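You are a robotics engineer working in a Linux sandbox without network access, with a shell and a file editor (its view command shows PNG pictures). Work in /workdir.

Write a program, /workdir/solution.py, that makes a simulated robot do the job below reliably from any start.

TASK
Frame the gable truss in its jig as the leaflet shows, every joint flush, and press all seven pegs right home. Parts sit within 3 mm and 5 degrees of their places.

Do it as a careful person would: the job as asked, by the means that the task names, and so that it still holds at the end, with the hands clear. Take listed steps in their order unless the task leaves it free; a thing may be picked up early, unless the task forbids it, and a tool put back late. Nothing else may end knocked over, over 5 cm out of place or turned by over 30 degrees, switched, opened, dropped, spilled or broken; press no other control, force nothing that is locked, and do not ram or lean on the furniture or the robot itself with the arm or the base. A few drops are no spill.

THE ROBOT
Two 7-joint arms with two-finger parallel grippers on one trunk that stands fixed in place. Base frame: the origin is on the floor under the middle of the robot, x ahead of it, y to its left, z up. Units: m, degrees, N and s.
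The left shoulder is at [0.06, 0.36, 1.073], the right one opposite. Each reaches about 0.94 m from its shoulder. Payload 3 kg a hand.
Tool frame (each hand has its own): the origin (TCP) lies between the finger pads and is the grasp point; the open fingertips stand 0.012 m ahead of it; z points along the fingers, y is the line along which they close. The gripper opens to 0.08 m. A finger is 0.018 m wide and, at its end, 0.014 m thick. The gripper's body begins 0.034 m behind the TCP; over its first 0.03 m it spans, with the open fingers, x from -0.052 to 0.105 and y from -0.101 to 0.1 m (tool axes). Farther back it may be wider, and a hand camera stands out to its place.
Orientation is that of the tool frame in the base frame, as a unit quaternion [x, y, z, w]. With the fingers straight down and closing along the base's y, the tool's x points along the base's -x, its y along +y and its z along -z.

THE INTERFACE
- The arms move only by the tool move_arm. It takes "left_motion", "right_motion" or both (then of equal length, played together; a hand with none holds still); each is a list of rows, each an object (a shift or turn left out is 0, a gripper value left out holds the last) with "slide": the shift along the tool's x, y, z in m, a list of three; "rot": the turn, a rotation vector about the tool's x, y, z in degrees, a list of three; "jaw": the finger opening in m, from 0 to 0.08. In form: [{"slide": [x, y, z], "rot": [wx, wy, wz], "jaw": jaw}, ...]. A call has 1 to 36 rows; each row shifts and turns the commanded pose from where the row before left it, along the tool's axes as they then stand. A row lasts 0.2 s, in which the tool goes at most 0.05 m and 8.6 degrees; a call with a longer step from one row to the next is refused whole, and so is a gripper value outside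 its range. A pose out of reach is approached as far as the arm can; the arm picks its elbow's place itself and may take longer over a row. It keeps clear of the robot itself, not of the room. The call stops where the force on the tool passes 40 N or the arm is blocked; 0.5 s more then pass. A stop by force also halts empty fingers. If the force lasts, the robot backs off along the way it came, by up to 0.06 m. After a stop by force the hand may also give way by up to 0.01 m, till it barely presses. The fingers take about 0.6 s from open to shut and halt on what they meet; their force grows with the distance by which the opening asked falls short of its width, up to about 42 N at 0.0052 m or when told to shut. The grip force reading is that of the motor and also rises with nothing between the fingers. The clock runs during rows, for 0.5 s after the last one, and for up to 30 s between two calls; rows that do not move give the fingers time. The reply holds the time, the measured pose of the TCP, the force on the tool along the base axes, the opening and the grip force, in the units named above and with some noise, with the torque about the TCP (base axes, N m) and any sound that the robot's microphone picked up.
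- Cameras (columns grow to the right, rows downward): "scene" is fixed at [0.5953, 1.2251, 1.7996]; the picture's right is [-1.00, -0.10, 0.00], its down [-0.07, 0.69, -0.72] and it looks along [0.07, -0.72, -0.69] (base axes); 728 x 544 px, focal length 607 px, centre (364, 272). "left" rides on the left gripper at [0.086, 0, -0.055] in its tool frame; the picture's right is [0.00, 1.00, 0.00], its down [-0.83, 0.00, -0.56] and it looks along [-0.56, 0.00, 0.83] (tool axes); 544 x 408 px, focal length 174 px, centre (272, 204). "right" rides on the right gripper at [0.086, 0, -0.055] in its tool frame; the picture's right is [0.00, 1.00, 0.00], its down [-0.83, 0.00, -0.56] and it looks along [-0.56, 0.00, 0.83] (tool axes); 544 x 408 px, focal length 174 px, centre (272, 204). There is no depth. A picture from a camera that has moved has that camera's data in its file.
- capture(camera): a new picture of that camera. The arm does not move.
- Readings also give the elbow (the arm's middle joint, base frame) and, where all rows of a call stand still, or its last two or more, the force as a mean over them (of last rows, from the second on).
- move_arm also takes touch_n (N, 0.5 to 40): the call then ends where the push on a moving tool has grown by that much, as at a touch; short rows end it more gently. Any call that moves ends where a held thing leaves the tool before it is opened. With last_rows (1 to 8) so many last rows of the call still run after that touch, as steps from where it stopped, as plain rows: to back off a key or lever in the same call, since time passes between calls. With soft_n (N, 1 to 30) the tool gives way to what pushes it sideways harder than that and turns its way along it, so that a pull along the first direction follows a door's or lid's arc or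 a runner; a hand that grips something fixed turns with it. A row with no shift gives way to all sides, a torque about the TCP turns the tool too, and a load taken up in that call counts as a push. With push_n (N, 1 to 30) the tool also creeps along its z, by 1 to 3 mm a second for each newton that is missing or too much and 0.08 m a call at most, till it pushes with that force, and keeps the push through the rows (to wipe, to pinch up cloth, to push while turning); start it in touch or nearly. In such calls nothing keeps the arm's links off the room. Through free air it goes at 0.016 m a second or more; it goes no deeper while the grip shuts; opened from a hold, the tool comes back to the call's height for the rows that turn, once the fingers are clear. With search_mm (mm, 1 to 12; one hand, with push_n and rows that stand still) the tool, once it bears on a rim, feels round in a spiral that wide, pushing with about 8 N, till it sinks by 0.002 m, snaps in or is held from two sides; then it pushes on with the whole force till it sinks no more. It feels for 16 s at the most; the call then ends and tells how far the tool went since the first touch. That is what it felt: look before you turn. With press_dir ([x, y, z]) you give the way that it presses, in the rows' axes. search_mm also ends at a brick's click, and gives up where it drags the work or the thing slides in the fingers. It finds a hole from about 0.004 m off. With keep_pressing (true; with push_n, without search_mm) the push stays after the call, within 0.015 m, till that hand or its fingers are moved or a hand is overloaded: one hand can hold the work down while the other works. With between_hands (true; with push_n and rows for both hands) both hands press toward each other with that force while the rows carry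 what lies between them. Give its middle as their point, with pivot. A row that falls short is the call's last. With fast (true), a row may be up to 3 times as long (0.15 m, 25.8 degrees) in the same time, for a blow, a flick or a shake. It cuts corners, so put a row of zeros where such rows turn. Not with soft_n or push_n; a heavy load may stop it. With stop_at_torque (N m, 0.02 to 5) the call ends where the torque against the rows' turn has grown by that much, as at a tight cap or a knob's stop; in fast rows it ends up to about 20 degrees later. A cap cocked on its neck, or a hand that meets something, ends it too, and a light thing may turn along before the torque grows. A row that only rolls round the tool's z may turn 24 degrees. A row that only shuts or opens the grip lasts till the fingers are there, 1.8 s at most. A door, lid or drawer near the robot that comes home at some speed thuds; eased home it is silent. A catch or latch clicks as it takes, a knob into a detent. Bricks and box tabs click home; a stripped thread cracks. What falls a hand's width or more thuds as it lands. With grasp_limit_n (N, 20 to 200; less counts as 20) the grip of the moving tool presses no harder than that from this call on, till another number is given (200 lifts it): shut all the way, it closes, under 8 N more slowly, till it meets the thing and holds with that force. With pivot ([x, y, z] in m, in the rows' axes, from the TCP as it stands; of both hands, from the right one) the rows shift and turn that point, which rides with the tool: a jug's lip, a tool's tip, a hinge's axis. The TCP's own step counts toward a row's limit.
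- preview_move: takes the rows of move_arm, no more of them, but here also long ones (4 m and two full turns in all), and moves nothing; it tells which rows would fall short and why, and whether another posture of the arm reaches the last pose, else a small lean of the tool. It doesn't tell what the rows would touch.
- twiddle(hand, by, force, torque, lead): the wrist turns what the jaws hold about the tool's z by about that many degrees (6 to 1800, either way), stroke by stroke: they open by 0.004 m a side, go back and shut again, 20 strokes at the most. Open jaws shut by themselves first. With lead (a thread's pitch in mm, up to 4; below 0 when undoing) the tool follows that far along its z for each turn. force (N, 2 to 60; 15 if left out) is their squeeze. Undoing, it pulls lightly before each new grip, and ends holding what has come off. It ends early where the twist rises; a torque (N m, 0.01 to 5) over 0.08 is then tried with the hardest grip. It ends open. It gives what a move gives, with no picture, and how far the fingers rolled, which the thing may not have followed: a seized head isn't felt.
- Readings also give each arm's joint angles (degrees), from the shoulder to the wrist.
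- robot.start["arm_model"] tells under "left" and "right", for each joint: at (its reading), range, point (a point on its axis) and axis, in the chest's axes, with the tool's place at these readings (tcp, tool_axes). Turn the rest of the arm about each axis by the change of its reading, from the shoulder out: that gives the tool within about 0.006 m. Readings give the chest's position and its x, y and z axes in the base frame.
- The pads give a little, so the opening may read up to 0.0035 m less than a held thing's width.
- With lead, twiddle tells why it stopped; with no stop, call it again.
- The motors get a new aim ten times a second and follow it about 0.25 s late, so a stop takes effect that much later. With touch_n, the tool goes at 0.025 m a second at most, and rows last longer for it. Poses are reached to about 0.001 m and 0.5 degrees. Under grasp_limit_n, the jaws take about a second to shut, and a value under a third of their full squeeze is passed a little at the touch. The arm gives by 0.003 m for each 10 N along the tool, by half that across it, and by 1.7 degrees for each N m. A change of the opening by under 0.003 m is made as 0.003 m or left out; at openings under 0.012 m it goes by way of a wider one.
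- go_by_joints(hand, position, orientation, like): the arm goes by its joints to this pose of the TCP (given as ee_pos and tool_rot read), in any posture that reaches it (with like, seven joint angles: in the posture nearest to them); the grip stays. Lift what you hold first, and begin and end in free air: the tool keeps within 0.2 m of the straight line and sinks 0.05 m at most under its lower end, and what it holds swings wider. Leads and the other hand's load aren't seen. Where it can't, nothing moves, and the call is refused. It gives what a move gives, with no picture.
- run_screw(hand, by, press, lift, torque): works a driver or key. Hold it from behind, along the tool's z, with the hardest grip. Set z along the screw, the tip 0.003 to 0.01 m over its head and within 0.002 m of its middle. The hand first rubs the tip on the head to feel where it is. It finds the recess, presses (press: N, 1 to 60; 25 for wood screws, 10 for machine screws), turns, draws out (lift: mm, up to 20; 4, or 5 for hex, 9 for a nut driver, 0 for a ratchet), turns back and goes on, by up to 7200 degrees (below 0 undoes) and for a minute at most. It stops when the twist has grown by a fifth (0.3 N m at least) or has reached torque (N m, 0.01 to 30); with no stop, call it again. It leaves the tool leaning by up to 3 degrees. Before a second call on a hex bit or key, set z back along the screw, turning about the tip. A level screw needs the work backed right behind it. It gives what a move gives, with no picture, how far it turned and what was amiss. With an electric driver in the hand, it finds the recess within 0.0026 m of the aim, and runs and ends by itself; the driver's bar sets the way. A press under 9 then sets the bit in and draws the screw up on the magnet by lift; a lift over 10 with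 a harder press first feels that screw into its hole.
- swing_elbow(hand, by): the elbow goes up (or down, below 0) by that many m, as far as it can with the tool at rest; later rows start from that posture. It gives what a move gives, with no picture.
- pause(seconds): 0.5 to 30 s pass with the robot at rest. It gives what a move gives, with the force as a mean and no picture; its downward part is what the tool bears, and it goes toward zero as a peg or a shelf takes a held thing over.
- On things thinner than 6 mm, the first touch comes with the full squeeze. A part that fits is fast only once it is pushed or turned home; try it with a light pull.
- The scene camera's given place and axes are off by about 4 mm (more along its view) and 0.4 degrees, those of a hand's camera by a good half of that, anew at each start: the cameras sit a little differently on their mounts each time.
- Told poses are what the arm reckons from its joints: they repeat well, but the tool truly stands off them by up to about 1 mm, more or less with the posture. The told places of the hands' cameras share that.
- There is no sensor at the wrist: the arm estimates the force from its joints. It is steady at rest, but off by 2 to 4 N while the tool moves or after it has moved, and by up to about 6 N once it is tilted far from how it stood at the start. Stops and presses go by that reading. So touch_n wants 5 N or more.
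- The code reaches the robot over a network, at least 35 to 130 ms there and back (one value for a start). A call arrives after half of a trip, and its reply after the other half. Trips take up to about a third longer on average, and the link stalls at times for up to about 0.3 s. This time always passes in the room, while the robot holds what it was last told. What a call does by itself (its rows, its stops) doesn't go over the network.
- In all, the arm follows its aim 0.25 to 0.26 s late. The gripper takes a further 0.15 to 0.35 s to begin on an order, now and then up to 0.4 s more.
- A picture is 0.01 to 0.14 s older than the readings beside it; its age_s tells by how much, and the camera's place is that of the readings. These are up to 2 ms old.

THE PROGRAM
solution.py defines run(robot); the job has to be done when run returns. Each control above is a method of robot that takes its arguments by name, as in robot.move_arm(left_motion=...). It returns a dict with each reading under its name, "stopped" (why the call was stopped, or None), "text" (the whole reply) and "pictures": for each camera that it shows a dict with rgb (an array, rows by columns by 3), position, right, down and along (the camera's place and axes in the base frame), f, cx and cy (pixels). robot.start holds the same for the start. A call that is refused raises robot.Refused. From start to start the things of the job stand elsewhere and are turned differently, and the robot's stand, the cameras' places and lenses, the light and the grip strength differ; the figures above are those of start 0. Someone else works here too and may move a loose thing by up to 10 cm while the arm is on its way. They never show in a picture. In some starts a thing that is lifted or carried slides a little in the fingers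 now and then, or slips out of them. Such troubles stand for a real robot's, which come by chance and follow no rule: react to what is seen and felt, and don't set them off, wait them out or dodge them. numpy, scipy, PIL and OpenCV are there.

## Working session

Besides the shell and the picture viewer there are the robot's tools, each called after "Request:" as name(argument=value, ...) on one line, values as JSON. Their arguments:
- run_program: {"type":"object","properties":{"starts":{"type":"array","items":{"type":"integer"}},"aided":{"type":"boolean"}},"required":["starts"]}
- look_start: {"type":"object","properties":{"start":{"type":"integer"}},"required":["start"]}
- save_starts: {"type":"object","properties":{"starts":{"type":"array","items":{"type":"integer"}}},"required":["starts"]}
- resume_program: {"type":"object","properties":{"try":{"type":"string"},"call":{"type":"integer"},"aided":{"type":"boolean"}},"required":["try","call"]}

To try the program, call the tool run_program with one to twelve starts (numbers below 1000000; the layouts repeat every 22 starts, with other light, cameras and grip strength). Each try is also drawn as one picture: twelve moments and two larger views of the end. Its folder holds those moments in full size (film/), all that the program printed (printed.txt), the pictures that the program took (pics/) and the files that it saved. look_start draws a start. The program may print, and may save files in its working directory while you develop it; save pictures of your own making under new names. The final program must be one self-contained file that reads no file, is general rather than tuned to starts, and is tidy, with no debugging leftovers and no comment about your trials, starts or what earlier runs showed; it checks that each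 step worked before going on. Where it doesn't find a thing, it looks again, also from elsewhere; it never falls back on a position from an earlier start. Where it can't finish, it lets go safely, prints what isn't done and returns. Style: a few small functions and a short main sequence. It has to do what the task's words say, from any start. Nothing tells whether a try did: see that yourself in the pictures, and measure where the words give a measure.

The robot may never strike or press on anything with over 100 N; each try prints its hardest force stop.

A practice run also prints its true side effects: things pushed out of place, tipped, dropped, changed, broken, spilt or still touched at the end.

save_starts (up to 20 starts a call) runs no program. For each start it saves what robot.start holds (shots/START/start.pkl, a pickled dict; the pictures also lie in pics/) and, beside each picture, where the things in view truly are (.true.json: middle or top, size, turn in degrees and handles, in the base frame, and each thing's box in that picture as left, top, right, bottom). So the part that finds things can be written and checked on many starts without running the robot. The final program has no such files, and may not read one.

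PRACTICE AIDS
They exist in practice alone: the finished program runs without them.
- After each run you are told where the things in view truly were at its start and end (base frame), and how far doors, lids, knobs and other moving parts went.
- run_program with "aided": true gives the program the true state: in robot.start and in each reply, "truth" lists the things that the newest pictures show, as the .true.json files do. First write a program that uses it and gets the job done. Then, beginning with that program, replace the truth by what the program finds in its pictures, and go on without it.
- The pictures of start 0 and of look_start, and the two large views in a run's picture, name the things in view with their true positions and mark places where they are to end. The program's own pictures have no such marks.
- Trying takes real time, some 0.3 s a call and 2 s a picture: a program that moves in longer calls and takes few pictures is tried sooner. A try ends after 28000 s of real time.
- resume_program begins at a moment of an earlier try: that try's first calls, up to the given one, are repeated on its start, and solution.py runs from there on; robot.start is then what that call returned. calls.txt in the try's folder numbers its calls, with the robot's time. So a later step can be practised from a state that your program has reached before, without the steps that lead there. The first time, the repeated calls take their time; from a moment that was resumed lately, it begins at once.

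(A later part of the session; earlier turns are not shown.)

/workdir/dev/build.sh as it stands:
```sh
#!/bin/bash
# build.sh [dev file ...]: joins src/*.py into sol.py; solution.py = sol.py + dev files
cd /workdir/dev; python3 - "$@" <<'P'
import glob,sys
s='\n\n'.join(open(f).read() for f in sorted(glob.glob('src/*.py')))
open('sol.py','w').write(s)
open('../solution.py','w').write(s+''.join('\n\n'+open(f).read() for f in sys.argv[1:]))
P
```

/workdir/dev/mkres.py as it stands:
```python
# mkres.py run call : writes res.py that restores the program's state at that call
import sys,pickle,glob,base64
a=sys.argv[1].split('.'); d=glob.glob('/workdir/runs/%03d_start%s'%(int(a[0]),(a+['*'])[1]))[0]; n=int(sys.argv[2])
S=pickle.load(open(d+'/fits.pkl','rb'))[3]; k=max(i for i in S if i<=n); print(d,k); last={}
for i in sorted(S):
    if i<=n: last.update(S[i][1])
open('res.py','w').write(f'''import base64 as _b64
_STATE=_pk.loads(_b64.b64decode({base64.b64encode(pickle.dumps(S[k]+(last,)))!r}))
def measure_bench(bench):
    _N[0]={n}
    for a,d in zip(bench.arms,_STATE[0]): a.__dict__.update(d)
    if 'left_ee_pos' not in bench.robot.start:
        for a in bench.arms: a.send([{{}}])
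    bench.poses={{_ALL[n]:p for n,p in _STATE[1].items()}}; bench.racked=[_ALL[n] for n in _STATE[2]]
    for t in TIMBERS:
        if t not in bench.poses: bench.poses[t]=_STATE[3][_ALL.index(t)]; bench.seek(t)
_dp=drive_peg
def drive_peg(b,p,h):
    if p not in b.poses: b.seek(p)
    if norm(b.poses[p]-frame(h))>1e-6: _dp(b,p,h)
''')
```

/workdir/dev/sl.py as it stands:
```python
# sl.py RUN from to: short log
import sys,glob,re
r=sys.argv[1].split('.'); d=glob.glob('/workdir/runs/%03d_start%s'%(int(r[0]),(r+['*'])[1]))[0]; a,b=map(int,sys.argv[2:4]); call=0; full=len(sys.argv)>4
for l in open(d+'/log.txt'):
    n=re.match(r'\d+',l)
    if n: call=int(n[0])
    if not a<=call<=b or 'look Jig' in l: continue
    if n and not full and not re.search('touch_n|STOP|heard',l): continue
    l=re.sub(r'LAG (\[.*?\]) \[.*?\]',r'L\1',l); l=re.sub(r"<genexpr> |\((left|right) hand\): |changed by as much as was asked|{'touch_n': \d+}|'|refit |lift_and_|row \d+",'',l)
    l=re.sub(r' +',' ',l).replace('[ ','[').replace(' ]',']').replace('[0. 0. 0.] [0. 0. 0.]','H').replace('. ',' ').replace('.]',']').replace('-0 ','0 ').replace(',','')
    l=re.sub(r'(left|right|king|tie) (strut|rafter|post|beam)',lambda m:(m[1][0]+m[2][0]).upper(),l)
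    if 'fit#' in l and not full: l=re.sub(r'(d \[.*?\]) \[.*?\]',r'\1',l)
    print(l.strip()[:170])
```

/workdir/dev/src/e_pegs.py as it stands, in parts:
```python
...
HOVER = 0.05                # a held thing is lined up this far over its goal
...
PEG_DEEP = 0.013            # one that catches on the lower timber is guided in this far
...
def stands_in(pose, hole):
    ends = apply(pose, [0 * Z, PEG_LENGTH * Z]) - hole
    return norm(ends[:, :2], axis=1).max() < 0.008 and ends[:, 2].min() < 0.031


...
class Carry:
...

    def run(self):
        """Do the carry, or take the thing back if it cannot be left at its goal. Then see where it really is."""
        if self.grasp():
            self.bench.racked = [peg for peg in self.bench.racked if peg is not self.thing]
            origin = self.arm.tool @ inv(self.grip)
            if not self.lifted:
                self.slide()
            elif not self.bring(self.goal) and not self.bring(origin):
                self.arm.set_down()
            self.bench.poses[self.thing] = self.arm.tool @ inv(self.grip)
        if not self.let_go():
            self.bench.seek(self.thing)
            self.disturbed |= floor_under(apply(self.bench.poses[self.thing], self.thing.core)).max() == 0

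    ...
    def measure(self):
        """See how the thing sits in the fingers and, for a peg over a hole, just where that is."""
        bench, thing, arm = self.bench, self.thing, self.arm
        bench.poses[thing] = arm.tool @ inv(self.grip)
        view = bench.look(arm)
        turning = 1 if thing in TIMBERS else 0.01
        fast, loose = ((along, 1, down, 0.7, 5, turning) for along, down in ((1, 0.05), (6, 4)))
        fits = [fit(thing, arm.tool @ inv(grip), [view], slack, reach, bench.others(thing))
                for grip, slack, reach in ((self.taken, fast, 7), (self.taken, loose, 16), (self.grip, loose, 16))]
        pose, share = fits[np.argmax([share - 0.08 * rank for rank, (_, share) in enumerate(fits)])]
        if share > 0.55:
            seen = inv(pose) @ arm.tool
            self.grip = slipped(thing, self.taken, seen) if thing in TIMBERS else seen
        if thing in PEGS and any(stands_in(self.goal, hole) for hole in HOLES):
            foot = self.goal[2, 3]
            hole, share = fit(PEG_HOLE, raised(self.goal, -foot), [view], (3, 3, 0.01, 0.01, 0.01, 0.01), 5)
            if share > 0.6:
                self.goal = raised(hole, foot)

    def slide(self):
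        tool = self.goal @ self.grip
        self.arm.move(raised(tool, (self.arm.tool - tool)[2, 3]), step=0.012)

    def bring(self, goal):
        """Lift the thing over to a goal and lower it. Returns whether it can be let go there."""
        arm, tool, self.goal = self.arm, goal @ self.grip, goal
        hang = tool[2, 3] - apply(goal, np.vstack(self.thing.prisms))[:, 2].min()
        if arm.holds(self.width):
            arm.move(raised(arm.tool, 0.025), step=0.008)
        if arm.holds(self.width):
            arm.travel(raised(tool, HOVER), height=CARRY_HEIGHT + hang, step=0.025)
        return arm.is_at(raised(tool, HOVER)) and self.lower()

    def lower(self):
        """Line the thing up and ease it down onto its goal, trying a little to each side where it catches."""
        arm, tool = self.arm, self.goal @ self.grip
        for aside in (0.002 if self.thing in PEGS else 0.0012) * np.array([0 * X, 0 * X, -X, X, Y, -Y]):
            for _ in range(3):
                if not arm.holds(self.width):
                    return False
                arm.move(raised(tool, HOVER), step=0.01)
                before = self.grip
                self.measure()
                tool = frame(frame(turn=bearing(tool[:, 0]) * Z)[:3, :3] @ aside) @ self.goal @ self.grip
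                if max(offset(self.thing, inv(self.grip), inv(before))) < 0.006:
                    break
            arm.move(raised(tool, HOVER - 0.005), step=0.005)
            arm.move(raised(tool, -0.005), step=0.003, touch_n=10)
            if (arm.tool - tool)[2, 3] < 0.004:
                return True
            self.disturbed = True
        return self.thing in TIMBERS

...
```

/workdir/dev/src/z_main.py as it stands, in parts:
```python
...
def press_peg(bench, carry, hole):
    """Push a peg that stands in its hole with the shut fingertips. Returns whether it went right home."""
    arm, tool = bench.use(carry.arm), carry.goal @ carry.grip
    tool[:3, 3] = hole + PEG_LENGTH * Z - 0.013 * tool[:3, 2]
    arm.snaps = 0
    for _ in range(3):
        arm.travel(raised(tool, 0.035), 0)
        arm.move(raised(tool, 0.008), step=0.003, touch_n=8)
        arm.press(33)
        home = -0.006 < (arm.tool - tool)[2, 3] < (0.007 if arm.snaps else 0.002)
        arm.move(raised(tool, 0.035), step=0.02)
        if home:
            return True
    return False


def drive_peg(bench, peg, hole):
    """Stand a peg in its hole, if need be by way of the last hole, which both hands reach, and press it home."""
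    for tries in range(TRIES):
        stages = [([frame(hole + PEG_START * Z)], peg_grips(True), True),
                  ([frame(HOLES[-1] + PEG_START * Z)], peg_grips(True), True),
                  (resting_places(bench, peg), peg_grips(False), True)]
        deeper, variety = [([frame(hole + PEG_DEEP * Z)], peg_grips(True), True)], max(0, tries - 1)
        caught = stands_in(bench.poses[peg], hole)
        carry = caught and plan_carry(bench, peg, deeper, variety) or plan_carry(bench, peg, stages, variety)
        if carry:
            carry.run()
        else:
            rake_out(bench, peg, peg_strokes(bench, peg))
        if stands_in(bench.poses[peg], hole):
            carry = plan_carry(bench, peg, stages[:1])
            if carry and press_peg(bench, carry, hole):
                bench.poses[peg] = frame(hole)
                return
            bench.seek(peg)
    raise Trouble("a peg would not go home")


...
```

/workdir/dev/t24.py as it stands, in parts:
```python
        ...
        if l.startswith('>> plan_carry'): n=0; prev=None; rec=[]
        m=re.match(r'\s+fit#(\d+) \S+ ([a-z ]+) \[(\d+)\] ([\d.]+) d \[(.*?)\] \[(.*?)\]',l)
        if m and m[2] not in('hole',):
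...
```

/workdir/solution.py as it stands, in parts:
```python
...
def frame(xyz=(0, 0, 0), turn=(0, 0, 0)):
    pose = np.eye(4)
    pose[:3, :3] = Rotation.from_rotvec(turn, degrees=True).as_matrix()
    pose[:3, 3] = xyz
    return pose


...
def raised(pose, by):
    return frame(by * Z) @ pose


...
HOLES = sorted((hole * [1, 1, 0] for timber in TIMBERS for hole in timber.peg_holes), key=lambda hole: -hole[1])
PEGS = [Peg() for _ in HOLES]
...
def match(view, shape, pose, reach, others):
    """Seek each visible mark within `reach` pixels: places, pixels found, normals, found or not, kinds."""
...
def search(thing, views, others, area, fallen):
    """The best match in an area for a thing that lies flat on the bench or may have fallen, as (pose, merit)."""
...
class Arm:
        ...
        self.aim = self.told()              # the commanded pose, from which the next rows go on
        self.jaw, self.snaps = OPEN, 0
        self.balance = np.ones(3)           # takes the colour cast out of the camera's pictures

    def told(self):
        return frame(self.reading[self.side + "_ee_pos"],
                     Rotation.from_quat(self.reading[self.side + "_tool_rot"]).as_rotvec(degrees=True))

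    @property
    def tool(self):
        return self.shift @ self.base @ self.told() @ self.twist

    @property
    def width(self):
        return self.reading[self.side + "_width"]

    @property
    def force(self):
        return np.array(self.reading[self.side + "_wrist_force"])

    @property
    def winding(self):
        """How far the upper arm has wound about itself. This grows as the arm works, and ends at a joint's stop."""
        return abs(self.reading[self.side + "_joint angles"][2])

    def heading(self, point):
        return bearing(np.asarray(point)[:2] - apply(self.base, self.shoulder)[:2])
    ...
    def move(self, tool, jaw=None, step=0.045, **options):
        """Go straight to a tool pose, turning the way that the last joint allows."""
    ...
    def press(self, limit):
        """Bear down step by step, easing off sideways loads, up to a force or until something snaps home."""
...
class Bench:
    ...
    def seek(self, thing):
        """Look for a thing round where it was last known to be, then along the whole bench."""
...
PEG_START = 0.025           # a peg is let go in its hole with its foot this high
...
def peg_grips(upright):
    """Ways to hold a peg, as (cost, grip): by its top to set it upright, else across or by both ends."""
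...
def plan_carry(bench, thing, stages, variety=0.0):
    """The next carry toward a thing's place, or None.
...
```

Request:
resume_program(try="050_start80", call=489, aided=false)

```text
start 80: the program ran to its end; ended at 965 s after 0 calls; force stops 0; side effects: truss peg3 is still touched; picture: runs/051_start80/film.png
truly, at the start (base frame, m): tie beam middle [0.486, 0.169, 0.759], turned -92.0 degrees; king post middle [0.717, 0.698, 0.759], turned 176.0 degrees; left strut middle [0.485, 0.646, 0.759], turned -96.0 degrees; right strut middle [0.538, -0.347, 0.759], turned -127.0 degrees; left rafter middle [0.804, 0.612, 0.759], turned -3.0 degrees; right rafter middle [0.789, -0.21, 0.759], turned 2.0 degrees; oak peg middle [0.711, -0.29, 0.775], turned -104.0 degrees; oak peg middle [0.752, -0.3, 0.775], turned -104.0 degrees; oak peg middle [0.794, -0.311, 0.775], turned -104.0 degrees; oak peg middle [0.836, -0.321, 0.775], turned -104.0 degrees; oak peg middle [0.7, -0.331, 0.775], turned -104.0 degrees; oak peg middle [0.742, -0.341, 0.775], turned -104.0 degrees; oak peg middle [0.784, -0.352, 0.775], turned -104.0 degrees; peg block middle [0.768, -0.326, 0.754], turned -104.0 degrees
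truly, at the end (base frame, m): tie beam middle [0.644, 0.199, 0.771], turned -90.0 degrees; king post middle [0.731, 0.199, 0.771], turned 0.0 degrees; left strut middle [0.729, 0.259, 0.771], turned -127.0 degrees; right strut middle [0.728, 0.141, 0.772], turned -53.0 degrees; left rafter middle [0.716, 0.363, 0.771], turned -53.0 degrees; right rafter middle [0.716, 0.035, 0.771], turned -127.0 degrees; oak peg middle [0.761, 0.303, 0.78], turned -62.0 degrees; oak peg middle [0.644, 0.199, 0.779], turned -13.0 degrees; oak peg middle [0.762, 0.096, 0.783], turned -27.0 degrees; oak peg middle [0.836, -0.321, 0.775], turned -104.0 degrees; oak peg middle [0.643, 0.459, 0.78], turned -13.0 degrees; oak peg middle [0.827, 0.214, 0.78], turned -44.0 degrees; oak peg middle [0.827, 0.184, 0.78], turned -48.0 degrees; truss leaflet middle [1.081, 0.285, 0.873], turned -93.0 degrees; peg block middle [0.768, -0.326, 0.754], turned -104.0 degrees
left [0.7645, 0.0961, 0.8229] [-6.1, 2.5, 36.0] [0.13, 0.992, -0.003, 0.008]
right [0.5005, -0.5591, 0.9918] [0.4, 0.8, -0.5] [0.211, 0.977, 0.0, 0.003]
```

```bash
cd /workdir && cp dev/final_050.py solution.py; sed -n 476,496p runs/050_start80/calls.txt | awk '{printf "%s:%s ",$1,$2}'
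```

```text
476:939.7 477:945.4 478:950.0 479:953.5 480:954.7 481:955.8 482:957.0 483:958.1 484:959.3 485:960.4 486:961.5 487:962.8 488:963.9 489:965.0 490:965.6 491:966.8 492:967.9 493:969.1 494:970.2 495:971.8 496:976.4 
```

```bash
cd /workdir/dev; python3 - <<'E'
import glob,re,numpy as np
z=[]
for f in sorted(glob.glob('/workdir/runs/0[2-4]*/log.txt')):
    L=open(f).readlines()
    for i,l in enumerate(L):
        m=re.match(r'\d+ . press_peg \[(.*?)\].*touch_n',l)
        if m:
            up=next((x for x in L[i+1:i+25] if re.match(r'\d+ . press_peg',x)),None)
            if up: z.append((float(m[1].split()[2])-(float(re.search(r'\[(.*?)\]',up)[1].split()[2])-35),float(m[1].split()[2]),f[14:25]))
z.sort(); print(len(z),np.percentile([a[1] for a in z],[0,5,50,95,100]),[(round(a,1),b,c) for a,b,c in z[-6:]])
def rep(f,a,b):
    s=open(f).read(); assert s.count(a)==1,(f,a); open(f,'w').write(s.replace(a,b))
rep('src/z_main.py','''        arm.press(33)
''','''        if (arm.tool - tool)[2, 3] < 0.015:     # any higher, it stands on the lower timber and must not be forced
            arm.press(33)
''')
E
./build.sh; awk 'length>120' ../solution.py | wc -l; diff ../solution.py final_050.py; cp ../solution.py final_053.py
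cat > ex13.py <<'E'
_mb=measure_bench
def measure_bench(bench):
    _mb(bench)
    for a in bench.arms: a.aim=a.told()
    press_peg(bench,plan_carry(bench,PEGS[4],[([frame(HOLES[4] + PEG_START * Z)], peg_grips(True), True)]),HOLES[4])
    bench.seek(PEGS[4])
E
./build.sh dbg.py res.py ex13.py
```

```text
163 [76.3 77.  78.1 79.8 81.1] [(14.7, 79.8, '031_start49'), (15.0, 79.4, '022_start13'), (15.1, 79.8, '031_start46'), (15.3, 80.1, '031_start45'), (15.8, 80.1, '029_start15'), (16.1, 80.2, '022_start15')]
0
1386,1387c1386
<         if (arm.tool - tool)[2, 3] < 0.015:     # any higher, it stands on the lower timber and must not be forced
<             arm.press(33)
---
>         arm.press(33)
```

Request:
resume_program(try="037_start58", call=448, aided=false)

```text
start 58: the program ran to its end; ended at 1181 s after 126 calls; force stops 0; side effects: none; picture: runs/052_start58/film.png
truly, at the start (base frame, m): tie beam middle [0.486, 0.169, 0.759], turned -92.0 degrees; king post middle [0.717, 0.698, 0.759], turned 176.0 degrees; left strut middle [0.485, 0.646, 0.759], turned -96.0 degrees; right strut middle [0.538, -0.347, 0.759], turned -127.0 degrees; left rafter middle [0.804, 0.612, 0.759], turned -3.0 degrees; right rafter middle [0.789, -0.21, 0.759], turned 2.0 degrees; oak peg middle [0.711, -0.29, 0.775], turned -104.0 degrees; oak peg middle [0.752, -0.3, 0.775], turned -104.0 degrees; oak peg middle [0.794, -0.311, 0.775], turned -104.0 degrees; oak peg middle [0.836, -0.321, 0.775], turned -104.0 degrees; oak peg middle [0.7, -0.331, 0.775], turned -104.0 degrees; oak peg middle [0.742, -0.341, 0.775], turned -104.0 degrees; oak peg middle [0.784, -0.352, 0.775], turned -104.0 degrees; peg block middle [0.768, -0.326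, 0.754], turned -104.0 degrees
truly, at the end (base frame, m): tie beam middle [0.644, 0.2, 0.771], turned -90.0 degrees; king post middle [0.73, 0.201, 0.771], turned 0.0 degrees; left strut middle [0.728, 0.26, 0.771], turned -127.0 degrees; right strut middle [0.728, 0.142, 0.771], turned -53.0 degrees; left rafter middle [0.716, 0.364, 0.771], turned -53.0 degrees; right rafter middle [0.716, 0.036, 0.771], turned -127.0 degrees; oak peg middle [0.762, 0.304, 0.78], turned -55.0 degrees; oak peg middle [0.761, 0.098, 0.78], turned -23.0 degrees; oak peg middle [0.644, -0.06, 0.78], turned -70.0 degrees; oak peg middle [0.643, 0.46, 0.78], turned -27.0 degrees; oak peg middle [0.827, 0.216, 0.78], turned -48.0 degrees; oak peg middle [0.827, 0.186, 0.78], turned -46.0 degrees; peg block middle [0.768, -0.326, 0.754], turned -104.0 degrees
real s 280
```

```bash
cd /workdir/dev && python3 sl.py 52.58 483 530 | grep "plan_carry\|lower\|press\|search" | cut -c1-110; ./build.sh; cmp ../solution.py final_053.py && echo plain
```

```text
485 l press_peg [182.9 -13.9 86.1] w0.0 F [-0.5 -1.2 1.1] STOP
488 l press_peg [183.3 -14.6 86] w0.0 F [-0.2 0.0 2.2] STOP
491 l press_peg [183.5 -14 86] w0.0 F [-0.6 0.1 2.4] STOP
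>> press_peg (array([184.1 -14.5 0]) False)
>> search (peg [494 497 499 501] 0.91 [185.1 -14.1 67.6] [-3.23 2.27 0])
>> plan_carry (peg left [0 0 0] lean 6 y+1 [184.1 -14.5 13] [0 0 -30] True)
512 l lower [187.6 -15.3 95.5] w10.5 F [-1.5 -2.4 1.8] STOP
516 l lower [185.4 -17.2 106.9] w10.9 F [0.0 -1.9 -0.3] STOP
520 l lower [188.1 -13.9 70.9] w10.9 F [-2.2 -3.7 4.1] STOP
524 l lower [184.3 -14.3 60.9] w10.9 F [0.3 0.1 7.8] L[0.6 -0.2 2.8]
>> plan_carry (peg left [0 0 0] lean 6 y+1 [184.1 -14.5 25] [0 0 -15] True)
529 l press_peg [183.5 -13.9 78.7] w0.0 F [-1.6 0.5 5.9] L[0.7 0.3 2.7]
plain
```

```bash
cd /workdir/dev && python3 sl.py 52.58 502 516 f | grep "fit#\|close_on" | cut -c1-140
```

```text
fit#5 peg [503] 0.95 d [0.6 0.2 -0.1] [-0.05 -0.09 -0] at [185.6 -14 17.5] [-3.38 2.04 -5.09]
506 l close_on [186.6 -14.4 67.6] w10.9 F [-0.4 -1.6 4.4]
fit#7 measure peg [510] 0.60 d [-0.6 0.3 -0] [0.26 -1.88 0] at [181.7 -17.2 60.7] [-0.07 -1.54 -29.85]
fit#8 measure peg [510] 0.66 d [0.5 0.4 -1.1] [0.25 -4.93 0] at [182.7 -17.7 59.6] [-0.88 -4.51 -29.83]
fit#9 measure peg [510] 0.66 d [0.5 0.4 -1.1] [0.25 -4.93 0] at [182.7 -17.7 59.6] [-0.88 -4.51 -29.83]
fit#10 measure hole [510] 0.21 d [0.8 0.6 0] [0 0 -0] at [185 -14.4 0] [0 0 -30]
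fit#12 measure peg [514] 0.51 d [-0.2 0.2 -0] [0.07 -3.36 0] at [183.4 -16.5 59] [-0.59 -1.52 -30.15]
fit#13 measure peg [514] 0.62 d [0.9 0.2 -1.6] [0.14 -3.71 0] at [184.4 -17 57.4] [-0.61 -1.89 -30.15]
fit#14 measure peg [514] 0.62 d [0.5 -0.1 -1.2] [0.04 -2.62 0] at [183.6 -16.6 57.8] [-0.66 -2.7 -30.16]
fit#15 measure hole [514] 0.38 d [0.5 2.2 0] [0 0 -0] at [185.7 -12.9 0] [0 0 -30]
```

```bash
cd /workdir/dev && python3 - <<'E'
f='src/e_pegs.py'; s=open(f).read()
def rep(a,b,n=1):
    global s
    assert s.count(a)==n,(a,s.count(a)); s=s.replace(a,b)
rep("raised(tool, HOVER)","raised(tool, self.hover)",3)
rep("raised(tool, HOVER - 0.005)","raised(tool, self.hover - 0.005)")
rep("        if thing in PEGS and any(stands_in(self.goal, hole) for hole in HOLES):\n","        if self.into_hole:\n")
rep('''    def run(self):
''','''    @property
    def into_hole(self):
        return self.thing in PEGS and any(stands_in(self.goal, hole) for hole in HOLES)

    @property
    def hover(self):
        """How far over its goal the thing is lined up; a peg must not hide its hole from the camera."""
        return HOVER + (PEG_START - self.goal[2, 3]) * self.into_hole

    def run(self):
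''')
open(f,'w').write(s)
E
./build.sh; awk 'length>120' ../solution.py | wc -l; cp ../solution.py final_054.py; ./build.sh dbg.py res.py ex13.py
```

```text
0
```

Request:
resume_program(try="037_start58", call=448, aided=false)

```text
start 58: the program ran to its end; ended at 1118 s after 90 calls; force stops 0; side effects: none; picture: runs/053_start58/film.png
truly, at the start (base frame, m): tie beam middle [0.486, 0.169, 0.759], turned -92.0 degrees; king post middle [0.717, 0.698, 0.759], turned 176.0 degrees; left strut middle [0.485, 0.646, 0.759], turned -96.0 degrees; right strut middle [0.538, -0.347, 0.759], turned -127.0 degrees; left rafter middle [0.804, 0.612, 0.759], turned -3.0 degrees; right rafter middle [0.789, -0.21, 0.759], turned 2.0 degrees; oak peg middle [0.711, -0.29, 0.775], turned -104.0 degrees; oak peg middle [0.752, -0.3, 0.775], turned -104.0 degrees; oak peg middle [0.794, -0.311, 0.775], turned -104.0 degrees; oak peg middle [0.836, -0.321, 0.775], turned -104.0 degrees; oak peg middle [0.7, -0.331, 0.775], turned -104.0 degrees; oak peg middle [0.742, -0.341, 0.775], turned -104.0 degrees; oak peg middle [0.784, -0.352, 0.775], turned -104.0 degrees; peg block middle [0.768, -0.326, 0.754], turned -104.0 degrees
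truly, at the end (base frame, m): tie beam middle [0.644, 0.199, 0.771], turned -90.0 degrees; king post middle [0.731, 0.2, 0.771], turned 0.0 degrees; left strut middle [0.729, 0.259, 0.771], turned -127.0 degrees; right strut middle [0.73, 0.142, 0.771], turned -52.0 degrees; left rafter middle [0.717, 0.363, 0.771], turned -53.0 degrees; right rafter middle [0.719, 0.033, 0.791], turned -128.0 degrees; oak peg middle [0.762, 0.303, 0.78], turned -54.0 degrees; oak peg middle [0.644, 0.199, 0.78], turned -16.0 degrees; oak peg middle [0.794, -0.311, 0.775], turned -104.0 degrees; oak peg middle [0.836, -0.321, 0.775], turned -104.0 degrees; oak peg middle [0.644, 0.459, 0.78], turned -27.0 degrees; oak peg middle [0.828, 0.215, 0.78], turned -48.0 degrees; oak peg middle [0.86, 0.101, 0.758], turned 142.0 degrees; peg block middle [0.768, -0.326, 0.754], turned -104.0 degrees
Stopped: no hand can take the peg where it lies. Not in place: 3 of the pegs.
real s 230
```

```bash
cd /workdir/dev && python3 sl.py 53.58 503 530 | grep "measure\|lower\|>> press" | cut -c1-110 | head -12; grep -c "press_peg.*True" ../runs/053_start58/log.txt; ./build.sh; cmp ../solution.py final_054.py && echo plain
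```

```text
fit#7 measure peg [511] 0.61 d [0.4 -0.1 0] at [184.5 -14.6 74.8] [0.29 1.93 -29.79]
fit#8 measure peg [511] 0.61 d [-0.3 -0.1 0.4] at [183.8 -14.3 75.3] [0.23 1.54 -29.79]
fit#9 measure peg [511] 0.61 d [-0.3 -0.1 0.4] at [183.8 -14.3 75.3] [0.23 1.54 -29.79]
fit#10 measure hole [511] 0.17 d [1.1 0.2 0] at [185.2 -14.8 0] [0 0 -30]
513 l lower [182.9 -13.9 90.4] w10.9 F [-1.1 -1.0 2.8] STOP
fit#12 measure peg [515] 0.93 d [0.5 0 0] at [184.2 -14.1 74.8] [-0.18 -0.63 -29.78]
fit#13 measure peg [515] 0.90 d [-0.1 -0.1 0.4] at [183.6 -13.8 75.2] [-0.21 -0.93 -29.78]
fit#14 measure peg [515] 0.95 d [0.1 0 0.2] at [184.2 -14.1 75] [0.05 -0.04 -29.78]
fit#15 measure hole [515] 0.75 d [4.3 -0.7 0] at [187.5 -17.2 0] [0 0 -30]
517 l lower [187.6 -17.5 100.5] w10.9 F [-0.3 -0.8 1.2] STOP
fit#17 measure peg [519] 0.95 d [0.5 -0.1 0] at [187 -17 75.5] [0.37 1.63 -29.78]
fit#18 measure peg [519] 0.98 d [-0.6 -0.1 0.7] at [186 -16.4 76.2] [0.27 1.03 -29.78]
0
plain
```

```bash
cd /workdir/dev && python3 sl.py 53.58 501 510 f | cut -c1-120; echo; python3 sl.py 52.58 504 509 f | cut -c1-100; echo; python3 sl.py 49.58 493 500 f | cut -c1-120; python3 - <<'E'
import glob,cv2,numpy as np,os
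fs=[f for f in sorted(glob.glob('/workdir/runs/053_start58/pics/*left.png'))]
print([os.path.basename(f) for f in fs][:9])
k=[i for i,f in enumerate(fs) if not os.path.basename(f).startswith('000')][0]
cv2.imwrite('/tmp/o.png',np.hstack([cv2.resize(cv2.imread(f)[110:320,160:390],None,fx=1.7,fy=1.7) for f in fs[k+4:k+7]]))
E
```

```text
502 l travel [184.8 -13.8 97.5] w28.2 F [-1.3 -0.8 0.8]
fit#5 peg [503] 0.90 d [0.6 0.2 -0.3] [0.02 0.01 -0] at [185.7 -14.3 17.3] [-4.32 0.44 -41.46]
504 l grasp [185.3 -14.3 93.7] w28.2 F [-1.2 -0.3 1.1]
505 l grasp [185.8 -14.2 66.7] w28.2 F [-0.1 -0.8 2.1]
506 l close_on [185.7 -14.2 66.7] w10.9 F [0.0 -0.6 2.1]
507 l bring [185.7 -14.1 90.4] w11.2 F [0.8 -0.4 -2.3]
508 l travel [185.9 -14.4 114.2] w11.2 F [-0.3 0.6 -1.6]
509 l travel [184.3 -13.8 124.4] w10.9 F [-1.4 -0.5 -0.7]
510 l lower [184.3 -13.9 124.4] w10.9 F [-1.2 -0.3 -0.7]
fit#7 measure peg [511] 0.61 d [0.4 -0.1 0] [-0.04 1.83 -0] at [184.5 -14.6 74.8] [0.29 1.93 -29.79]
fit#8 measure peg [511] 0.61 d [-0.3 -0.1 0.4] [0 1.44 -0] at [183.8 -14.3 75.3] [0.23 1.54 -29.79]
fit#9 measure peg [511] 0.61 d [-0.3 -0.1 0.4] [0 1.44 -0] at [183.8 -14.3 75.3] [0.23 1.54 -29.79]
fit#10 measure hole [511] 0.17 d [1.1 0.2 0] [0 0 0] at [185.2 -14.8 0] [0 0 -30]

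504 l grasp [184.9 -13.9 94.3] w18.0 F [-0.4 -1.2 1.6]
505 l grasp [186.6 -14.5 67.4] w18.0 F [-0.2 -1.6 1.9]
506 l close_on [186.6 -14.4 67.6] w10.9 F [-0.4 -1.6 4.4]
507 l bring [185.9 -15.9 91.3] w10.9 F [-2.6 -1.3 -3.2]
508 l travel [182.5 -18.8 111.3] w10.9 F [-6.6 -8.2 -4.5]
509 l lower [183.2 -18.3 110.8] w10.9 F [-10.3 -13.8 -6.1]
fit#7 measure peg [510] 0.60 d [-0.6 0.3 -0] [0.26 -1.88 0] at [181.7 -17.2 60.7] [-0.07 -1.54 -29.8
fit#8 measure peg [510] 0.66 d [0.5 0.4 -1.1] [0.25 -4.93 0] at [182.7 -17.7 59.6] [-0.88 -4.51 -29.
fit#9 measure peg [510] 0.66 d [0.5 0.4 -1.1] [0.25 -4.93 0] at [182.7 -17.7 59.6] [-0.88 -4.51 -29.
fit#10 measure hole [510] 0.21 d [0.8 0.6 0] [0 0 -0] at [185 -14.4 0] [0 0 -30]

493 l travel [184.1 -13.2 97.8] w28.2 F [-0.9 -0.1 2.2]
fit#5 peg [494] 0.95 d [0.6 0 -0.1] [-0.42 0 -0] at [183.9 -13.7 17.6] [-4.29 -3.67 -89.46]
495 l grasp [184.3 -13.9 94.2] w28.2 F [-0.8 -0.2 2.9]
496 l grasp [183.3 -14.4 68.3] w28.2 F [-0.1 0.2 1.7]
497 l close_on [183.6 -14.5 67.3] w10.9 F [0.0 0.3 1.0]
498 l bring [184.1 -14.3 92.8] w10.9 F [-0.4 0.3 -0.2]
499 l travel [184.6 -14.7 112.6] w10.9 F [-0.1 -0.9 0.7]
500 l lower [184.5 -14.6 112.4] w10.9 F [-0.2 -0.9 0.8]
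fit#7 measure peg [501] 1.00 d [0.6 0 0] [-0.02 0.69 -0] at [184.4 -14.6 62.4] [0.25 0.68 -30.05]
fit#8 measure peg [501] 1.00 d [0.7 0 0.2] [0.03 0.98 -0] at [184.5 -14.7 62.5] [0.38 0.95 -30.05]
fit#9 measure peg [501] 1.00 d [0.7 0 0.2] [0.03 0.98 -0] at [184.5 -14.7 62.5] [0.38 0.95 -30.05]
fit#10 measure hole [501] 0.88 d [0.1 -1.2 -0] [0 0 0] at [183.6 -15.6 -0] [0 0 -30]
['511_left.png', '514_left.png', '516_left.png', '518_left.png', '521_left.png', '529_left.png', '533_left.png', '537_left.png', '541_left.png']
```

View /tmp/o.png

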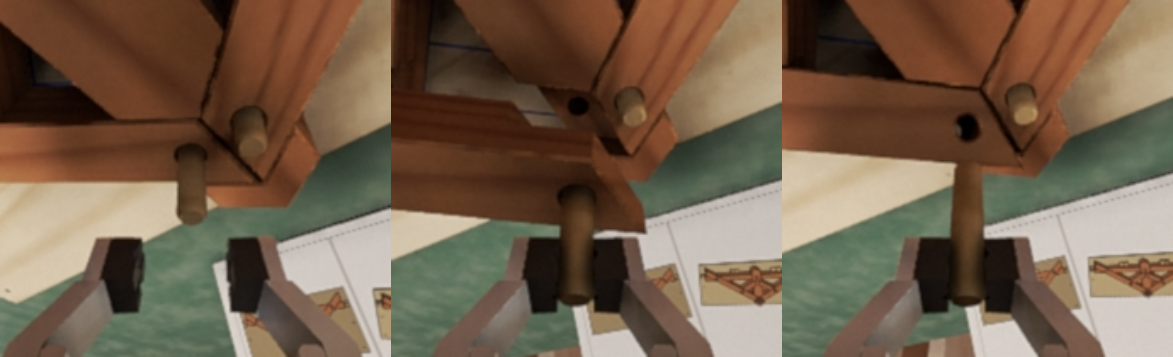

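```bash
cd /workdir/dev && python3 - <<'E'
def rep(a,b,n=1):
    global s
    assert s.count(a)==n,(a,s.count(a)); s=s.replace(a,b)
f='src/e_pegs.py'; s=open(f).read()
s=s[:s.index("    @property\n    def into_hole")]+s[s.index("    def run(self):"):]
rep("self.hover","HOVER",4)
rep("        if self.into_hole:\n","        if thing in PEGS and any(stands_in(self.goal, hole) for hole in HOLES):\n")
rep('''            if not self.lifted:
                self.slide()
''','''            if not self.lifted and self.thing in PEGS:
                self.work_in()
            elif not self.lifted:
                self.slide()
''')
rep('''    def bring(self, goal):
''','''    def work_in(self):
        """Set a caught peg upright and feel for the lower hole. Pulled out, it would lift the upper timber."""
        arm, tool = self.arm, self.goal @ self.grip
        proud = (arm.tool - tool)[2, 3]
        for aside in 0.002 * np.array([0 * X, X, Y, -X, -Y]):
            arm.move(frame(aside) @ raised(tool, proud + 0.001), step=0.002)
            arm.move(frame(aside) @ raised(tool, -0.004), step=0.003, touch_n=10)
            if (arm.tool - tool)[2, 3] < 0.002:
                return

    def bring(self, goal):
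''')
open(f,'w').write(s)
f='src/z_main.py'; s=open(f).read()
rep("[frame(hole + PEG_DEEP * Z)], peg_grips(True), True)","[frame(hole + PEG_DEEP * Z)], peg_grips(True), False)")
open(f,'w').write(s)
E
./build.sh; awk 'length>120' ../solution.py | wc -l; cp ../solution.py final_056.py; ./build.sh dbg.py res.py ex13.py
```

```text
0
```

Request:
resume_program(try="037_start58", call=448, aided=false)

```text
start 58: the program ran to its end; ended at 1144 s after 109 calls; force stops 0; side effects: none; picture: runs/054_start58/film.png
truly, at the start (base frame, m): tie beam middle [0.486, 0.169, 0.759], turned -92.0 degrees; king post middle [0.717, 0.698, 0.759], turned 176.0 degrees; left strut middle [0.485, 0.646, 0.759], turned -96.0 degrees; right strut middle [0.538, -0.347, 0.759], turned -127.0 degrees; left rafter middle [0.804, 0.612, 0.759], turned -3.0 degrees; right rafter middle [0.789, -0.21, 0.759], turned 2.0 degrees; oak peg middle [0.711, -0.29, 0.775], turned -104.0 degrees; oak peg middle [0.752, -0.3, 0.775], turned -104.0 degrees; oak peg middle [0.794, -0.311, 0.775], turned -104.0 degrees; oak peg middle [0.836, -0.321, 0.775], turned -104.0 degrees; oak peg middle [0.7, -0.331, 0.775], turned -104.0 degrees; oak peg middle [0.742, -0.341, 0.775], turned -104.0 degrees; oak peg middle [0.784, -0.352, 0.775], turned -104.0 degrees; peg block middle [0.768, -0.326, 0.754], turned -104.0 degrees
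truly, at the end (base frame, m): tie beam middle [0.644, 0.199, 0.771], turned -90.0 degrees; king post middle [0.731, 0.2, 0.771], turned 0.0 degrees; left strut middle [0.729, 0.259, 0.771], turned -127.0 degrees; right strut middle [0.729, 0.141, 0.771], turned -53.0 degrees; left rafter middle [0.716, 0.363, 0.771], turned -53.0 degrees; right rafter middle [0.717, 0.036, 0.771], turned -127.0 degrees; oak peg middle [0.762, 0.303, 0.78], turned -54.0 degrees; oak peg middle [0.762, 0.097, 0.78], turned -27.0 degrees; oak peg middle [0.644, -0.061, 0.78], turned -76.0 degrees; oak peg middle [0.644, 0.459, 0.78], turned -27.0 degrees; oak peg middle [0.828, 0.215, 0.78], turned -48.0 degrees; oak peg middle [0.828, 0.185, 0.78], turned -91.0 degrees; peg block middle [0.768, -0.326, 0.754], turned -104.0 degrees
real s 232
```

```bash
cd /workdir/dev && python3 sl.py 54.58 503 530 f | grep "work_in\|close_on\|>> press" | cut -c1-110 | head -14; grep -c "press_peg.*True" ../runs/054_start58/log.txt; python3 mkres.py 44.62 373; ./build.sh dbg.py res.py ex13.py
```

```text
506 l close_on [187 -13.5 67.8] w10.9 F [0.1 -1.3 2.0]
507 l work_in [184.4 -15.2 67.7] w10.9 F [-0.4 -0.2 1.0]
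508 l work_in [185.1 -14.9 61.9] w10.9 F [-1.8 -1.1 6.0] L[0.7 -0.3 3.6]
>> press_peg (array([184.1 -14.5 0]) True)
530 r close_on [149.2 -511.8 44.8] w10.9 F [0.2 -3.3 1.3]
3
/workdir/runs/044_start62 373
```

Request:
resume_program(try="037_start62", call=418, aided=false)

```text
start 62: the program ran to its end; ended at 1036 s after 91 calls; force stops 0; side effects: none; picture: runs/055_start62/film.png
truly, at the start (base frame, m): tie beam middle [0.489, 0.437, 0.759], turned -88.0 degrees; king post middle [0.791, 0.874, 0.759], turned -2.0 degrees; left strut middle [0.541, 0.933, 0.759], turned -107.0 degrees; right strut middle [0.499, -0.215, 0.759], turned 82.0 degrees; left rafter middle [0.815, 0.769, 0.759], turned -10.0 degrees; right rafter middle [0.725, -0.078, 0.759], turned -5.0 degrees; oak peg middle [0.592, -0.182, 0.775], turned -85.0 degrees; oak peg middle [0.635, -0.178, 0.775], turned -85.0 degrees; oak peg middle [0.678, -0.175, 0.775], turned -85.0 degrees; oak peg middle [0.72, -0.171, 0.775], turned -85.0 degrees; oak peg middle [0.596, -0.224, 0.775], turned -85.0 degrees; oak peg middle [0.639, -0.22, 0.775], turned -85.0 degrees; oak peg middle [0.681, -0.216, 0.775], turned -85.0 degrees; peg block middle [0.658, -0.197, 0.754], turned -85.0 degrees
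truly, at the end (base frame, m): tie beam middle [0.644, 0.35, 0.771], turned -90.0 degrees; king post middle [0.732, 0.351, 0.771], turned 0.0 degrees; left strut middle [0.729, 0.409, 0.771], turned -127.0 degrees; right strut middle [0.729, 0.292, 0.771], turned -53.0 degrees; left rafter middle [0.717, 0.514, 0.771], turned -53.0 degrees; right rafter middle [0.717, 0.187, 0.771], turned -127.0 degrees; oak peg middle [0.762, 0.453, 0.78], turned -41.0 degrees; oak peg middle [0.644, 0.35, 0.78], turned -38.0 degrees; oak peg middle [0.762, 0.248, 0.78], turned -27.0 degrees; oak peg middle [0.644, 0.61, 0.78], turned -12.0 degrees; oak peg middle [0.828, 0.365, 0.78], turned -44.0 degrees; oak peg middle [0.829, 0.336, 0.78], turned -65.0 degrees
real s 198
```

```bash
cd /workdir/dev && python3 sl.py 55.62 373 430 f | grep "work_in\|close_on\|>> press" | cut -c1-110 | head -14; grep -c "press_peg.*True" ../runs/055_start62/log.txt; ./build.sh; cmp ../solution.py final_056.py && echo plain
```

```text
>> press_peg (array([184.1 -14.5 0]) False)
396 l close_on [185.2 -12.6 66.8] w11.2 F [1.9 0.2 1.7]
397 l work_in [184.6 -14.8 67.6] w11.2 F [1.9 0.5 0.9]
398 l work_in [184.4 -14.3 60.4] w11.2 F [-0.6 1.8 5.0]
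>> press_peg (array([184.1 -14.5 0]) True)
417 l close_on [33.3 -524.8 44.5] w10.9 F [2.0 1.0 0.7]
3
plain
```

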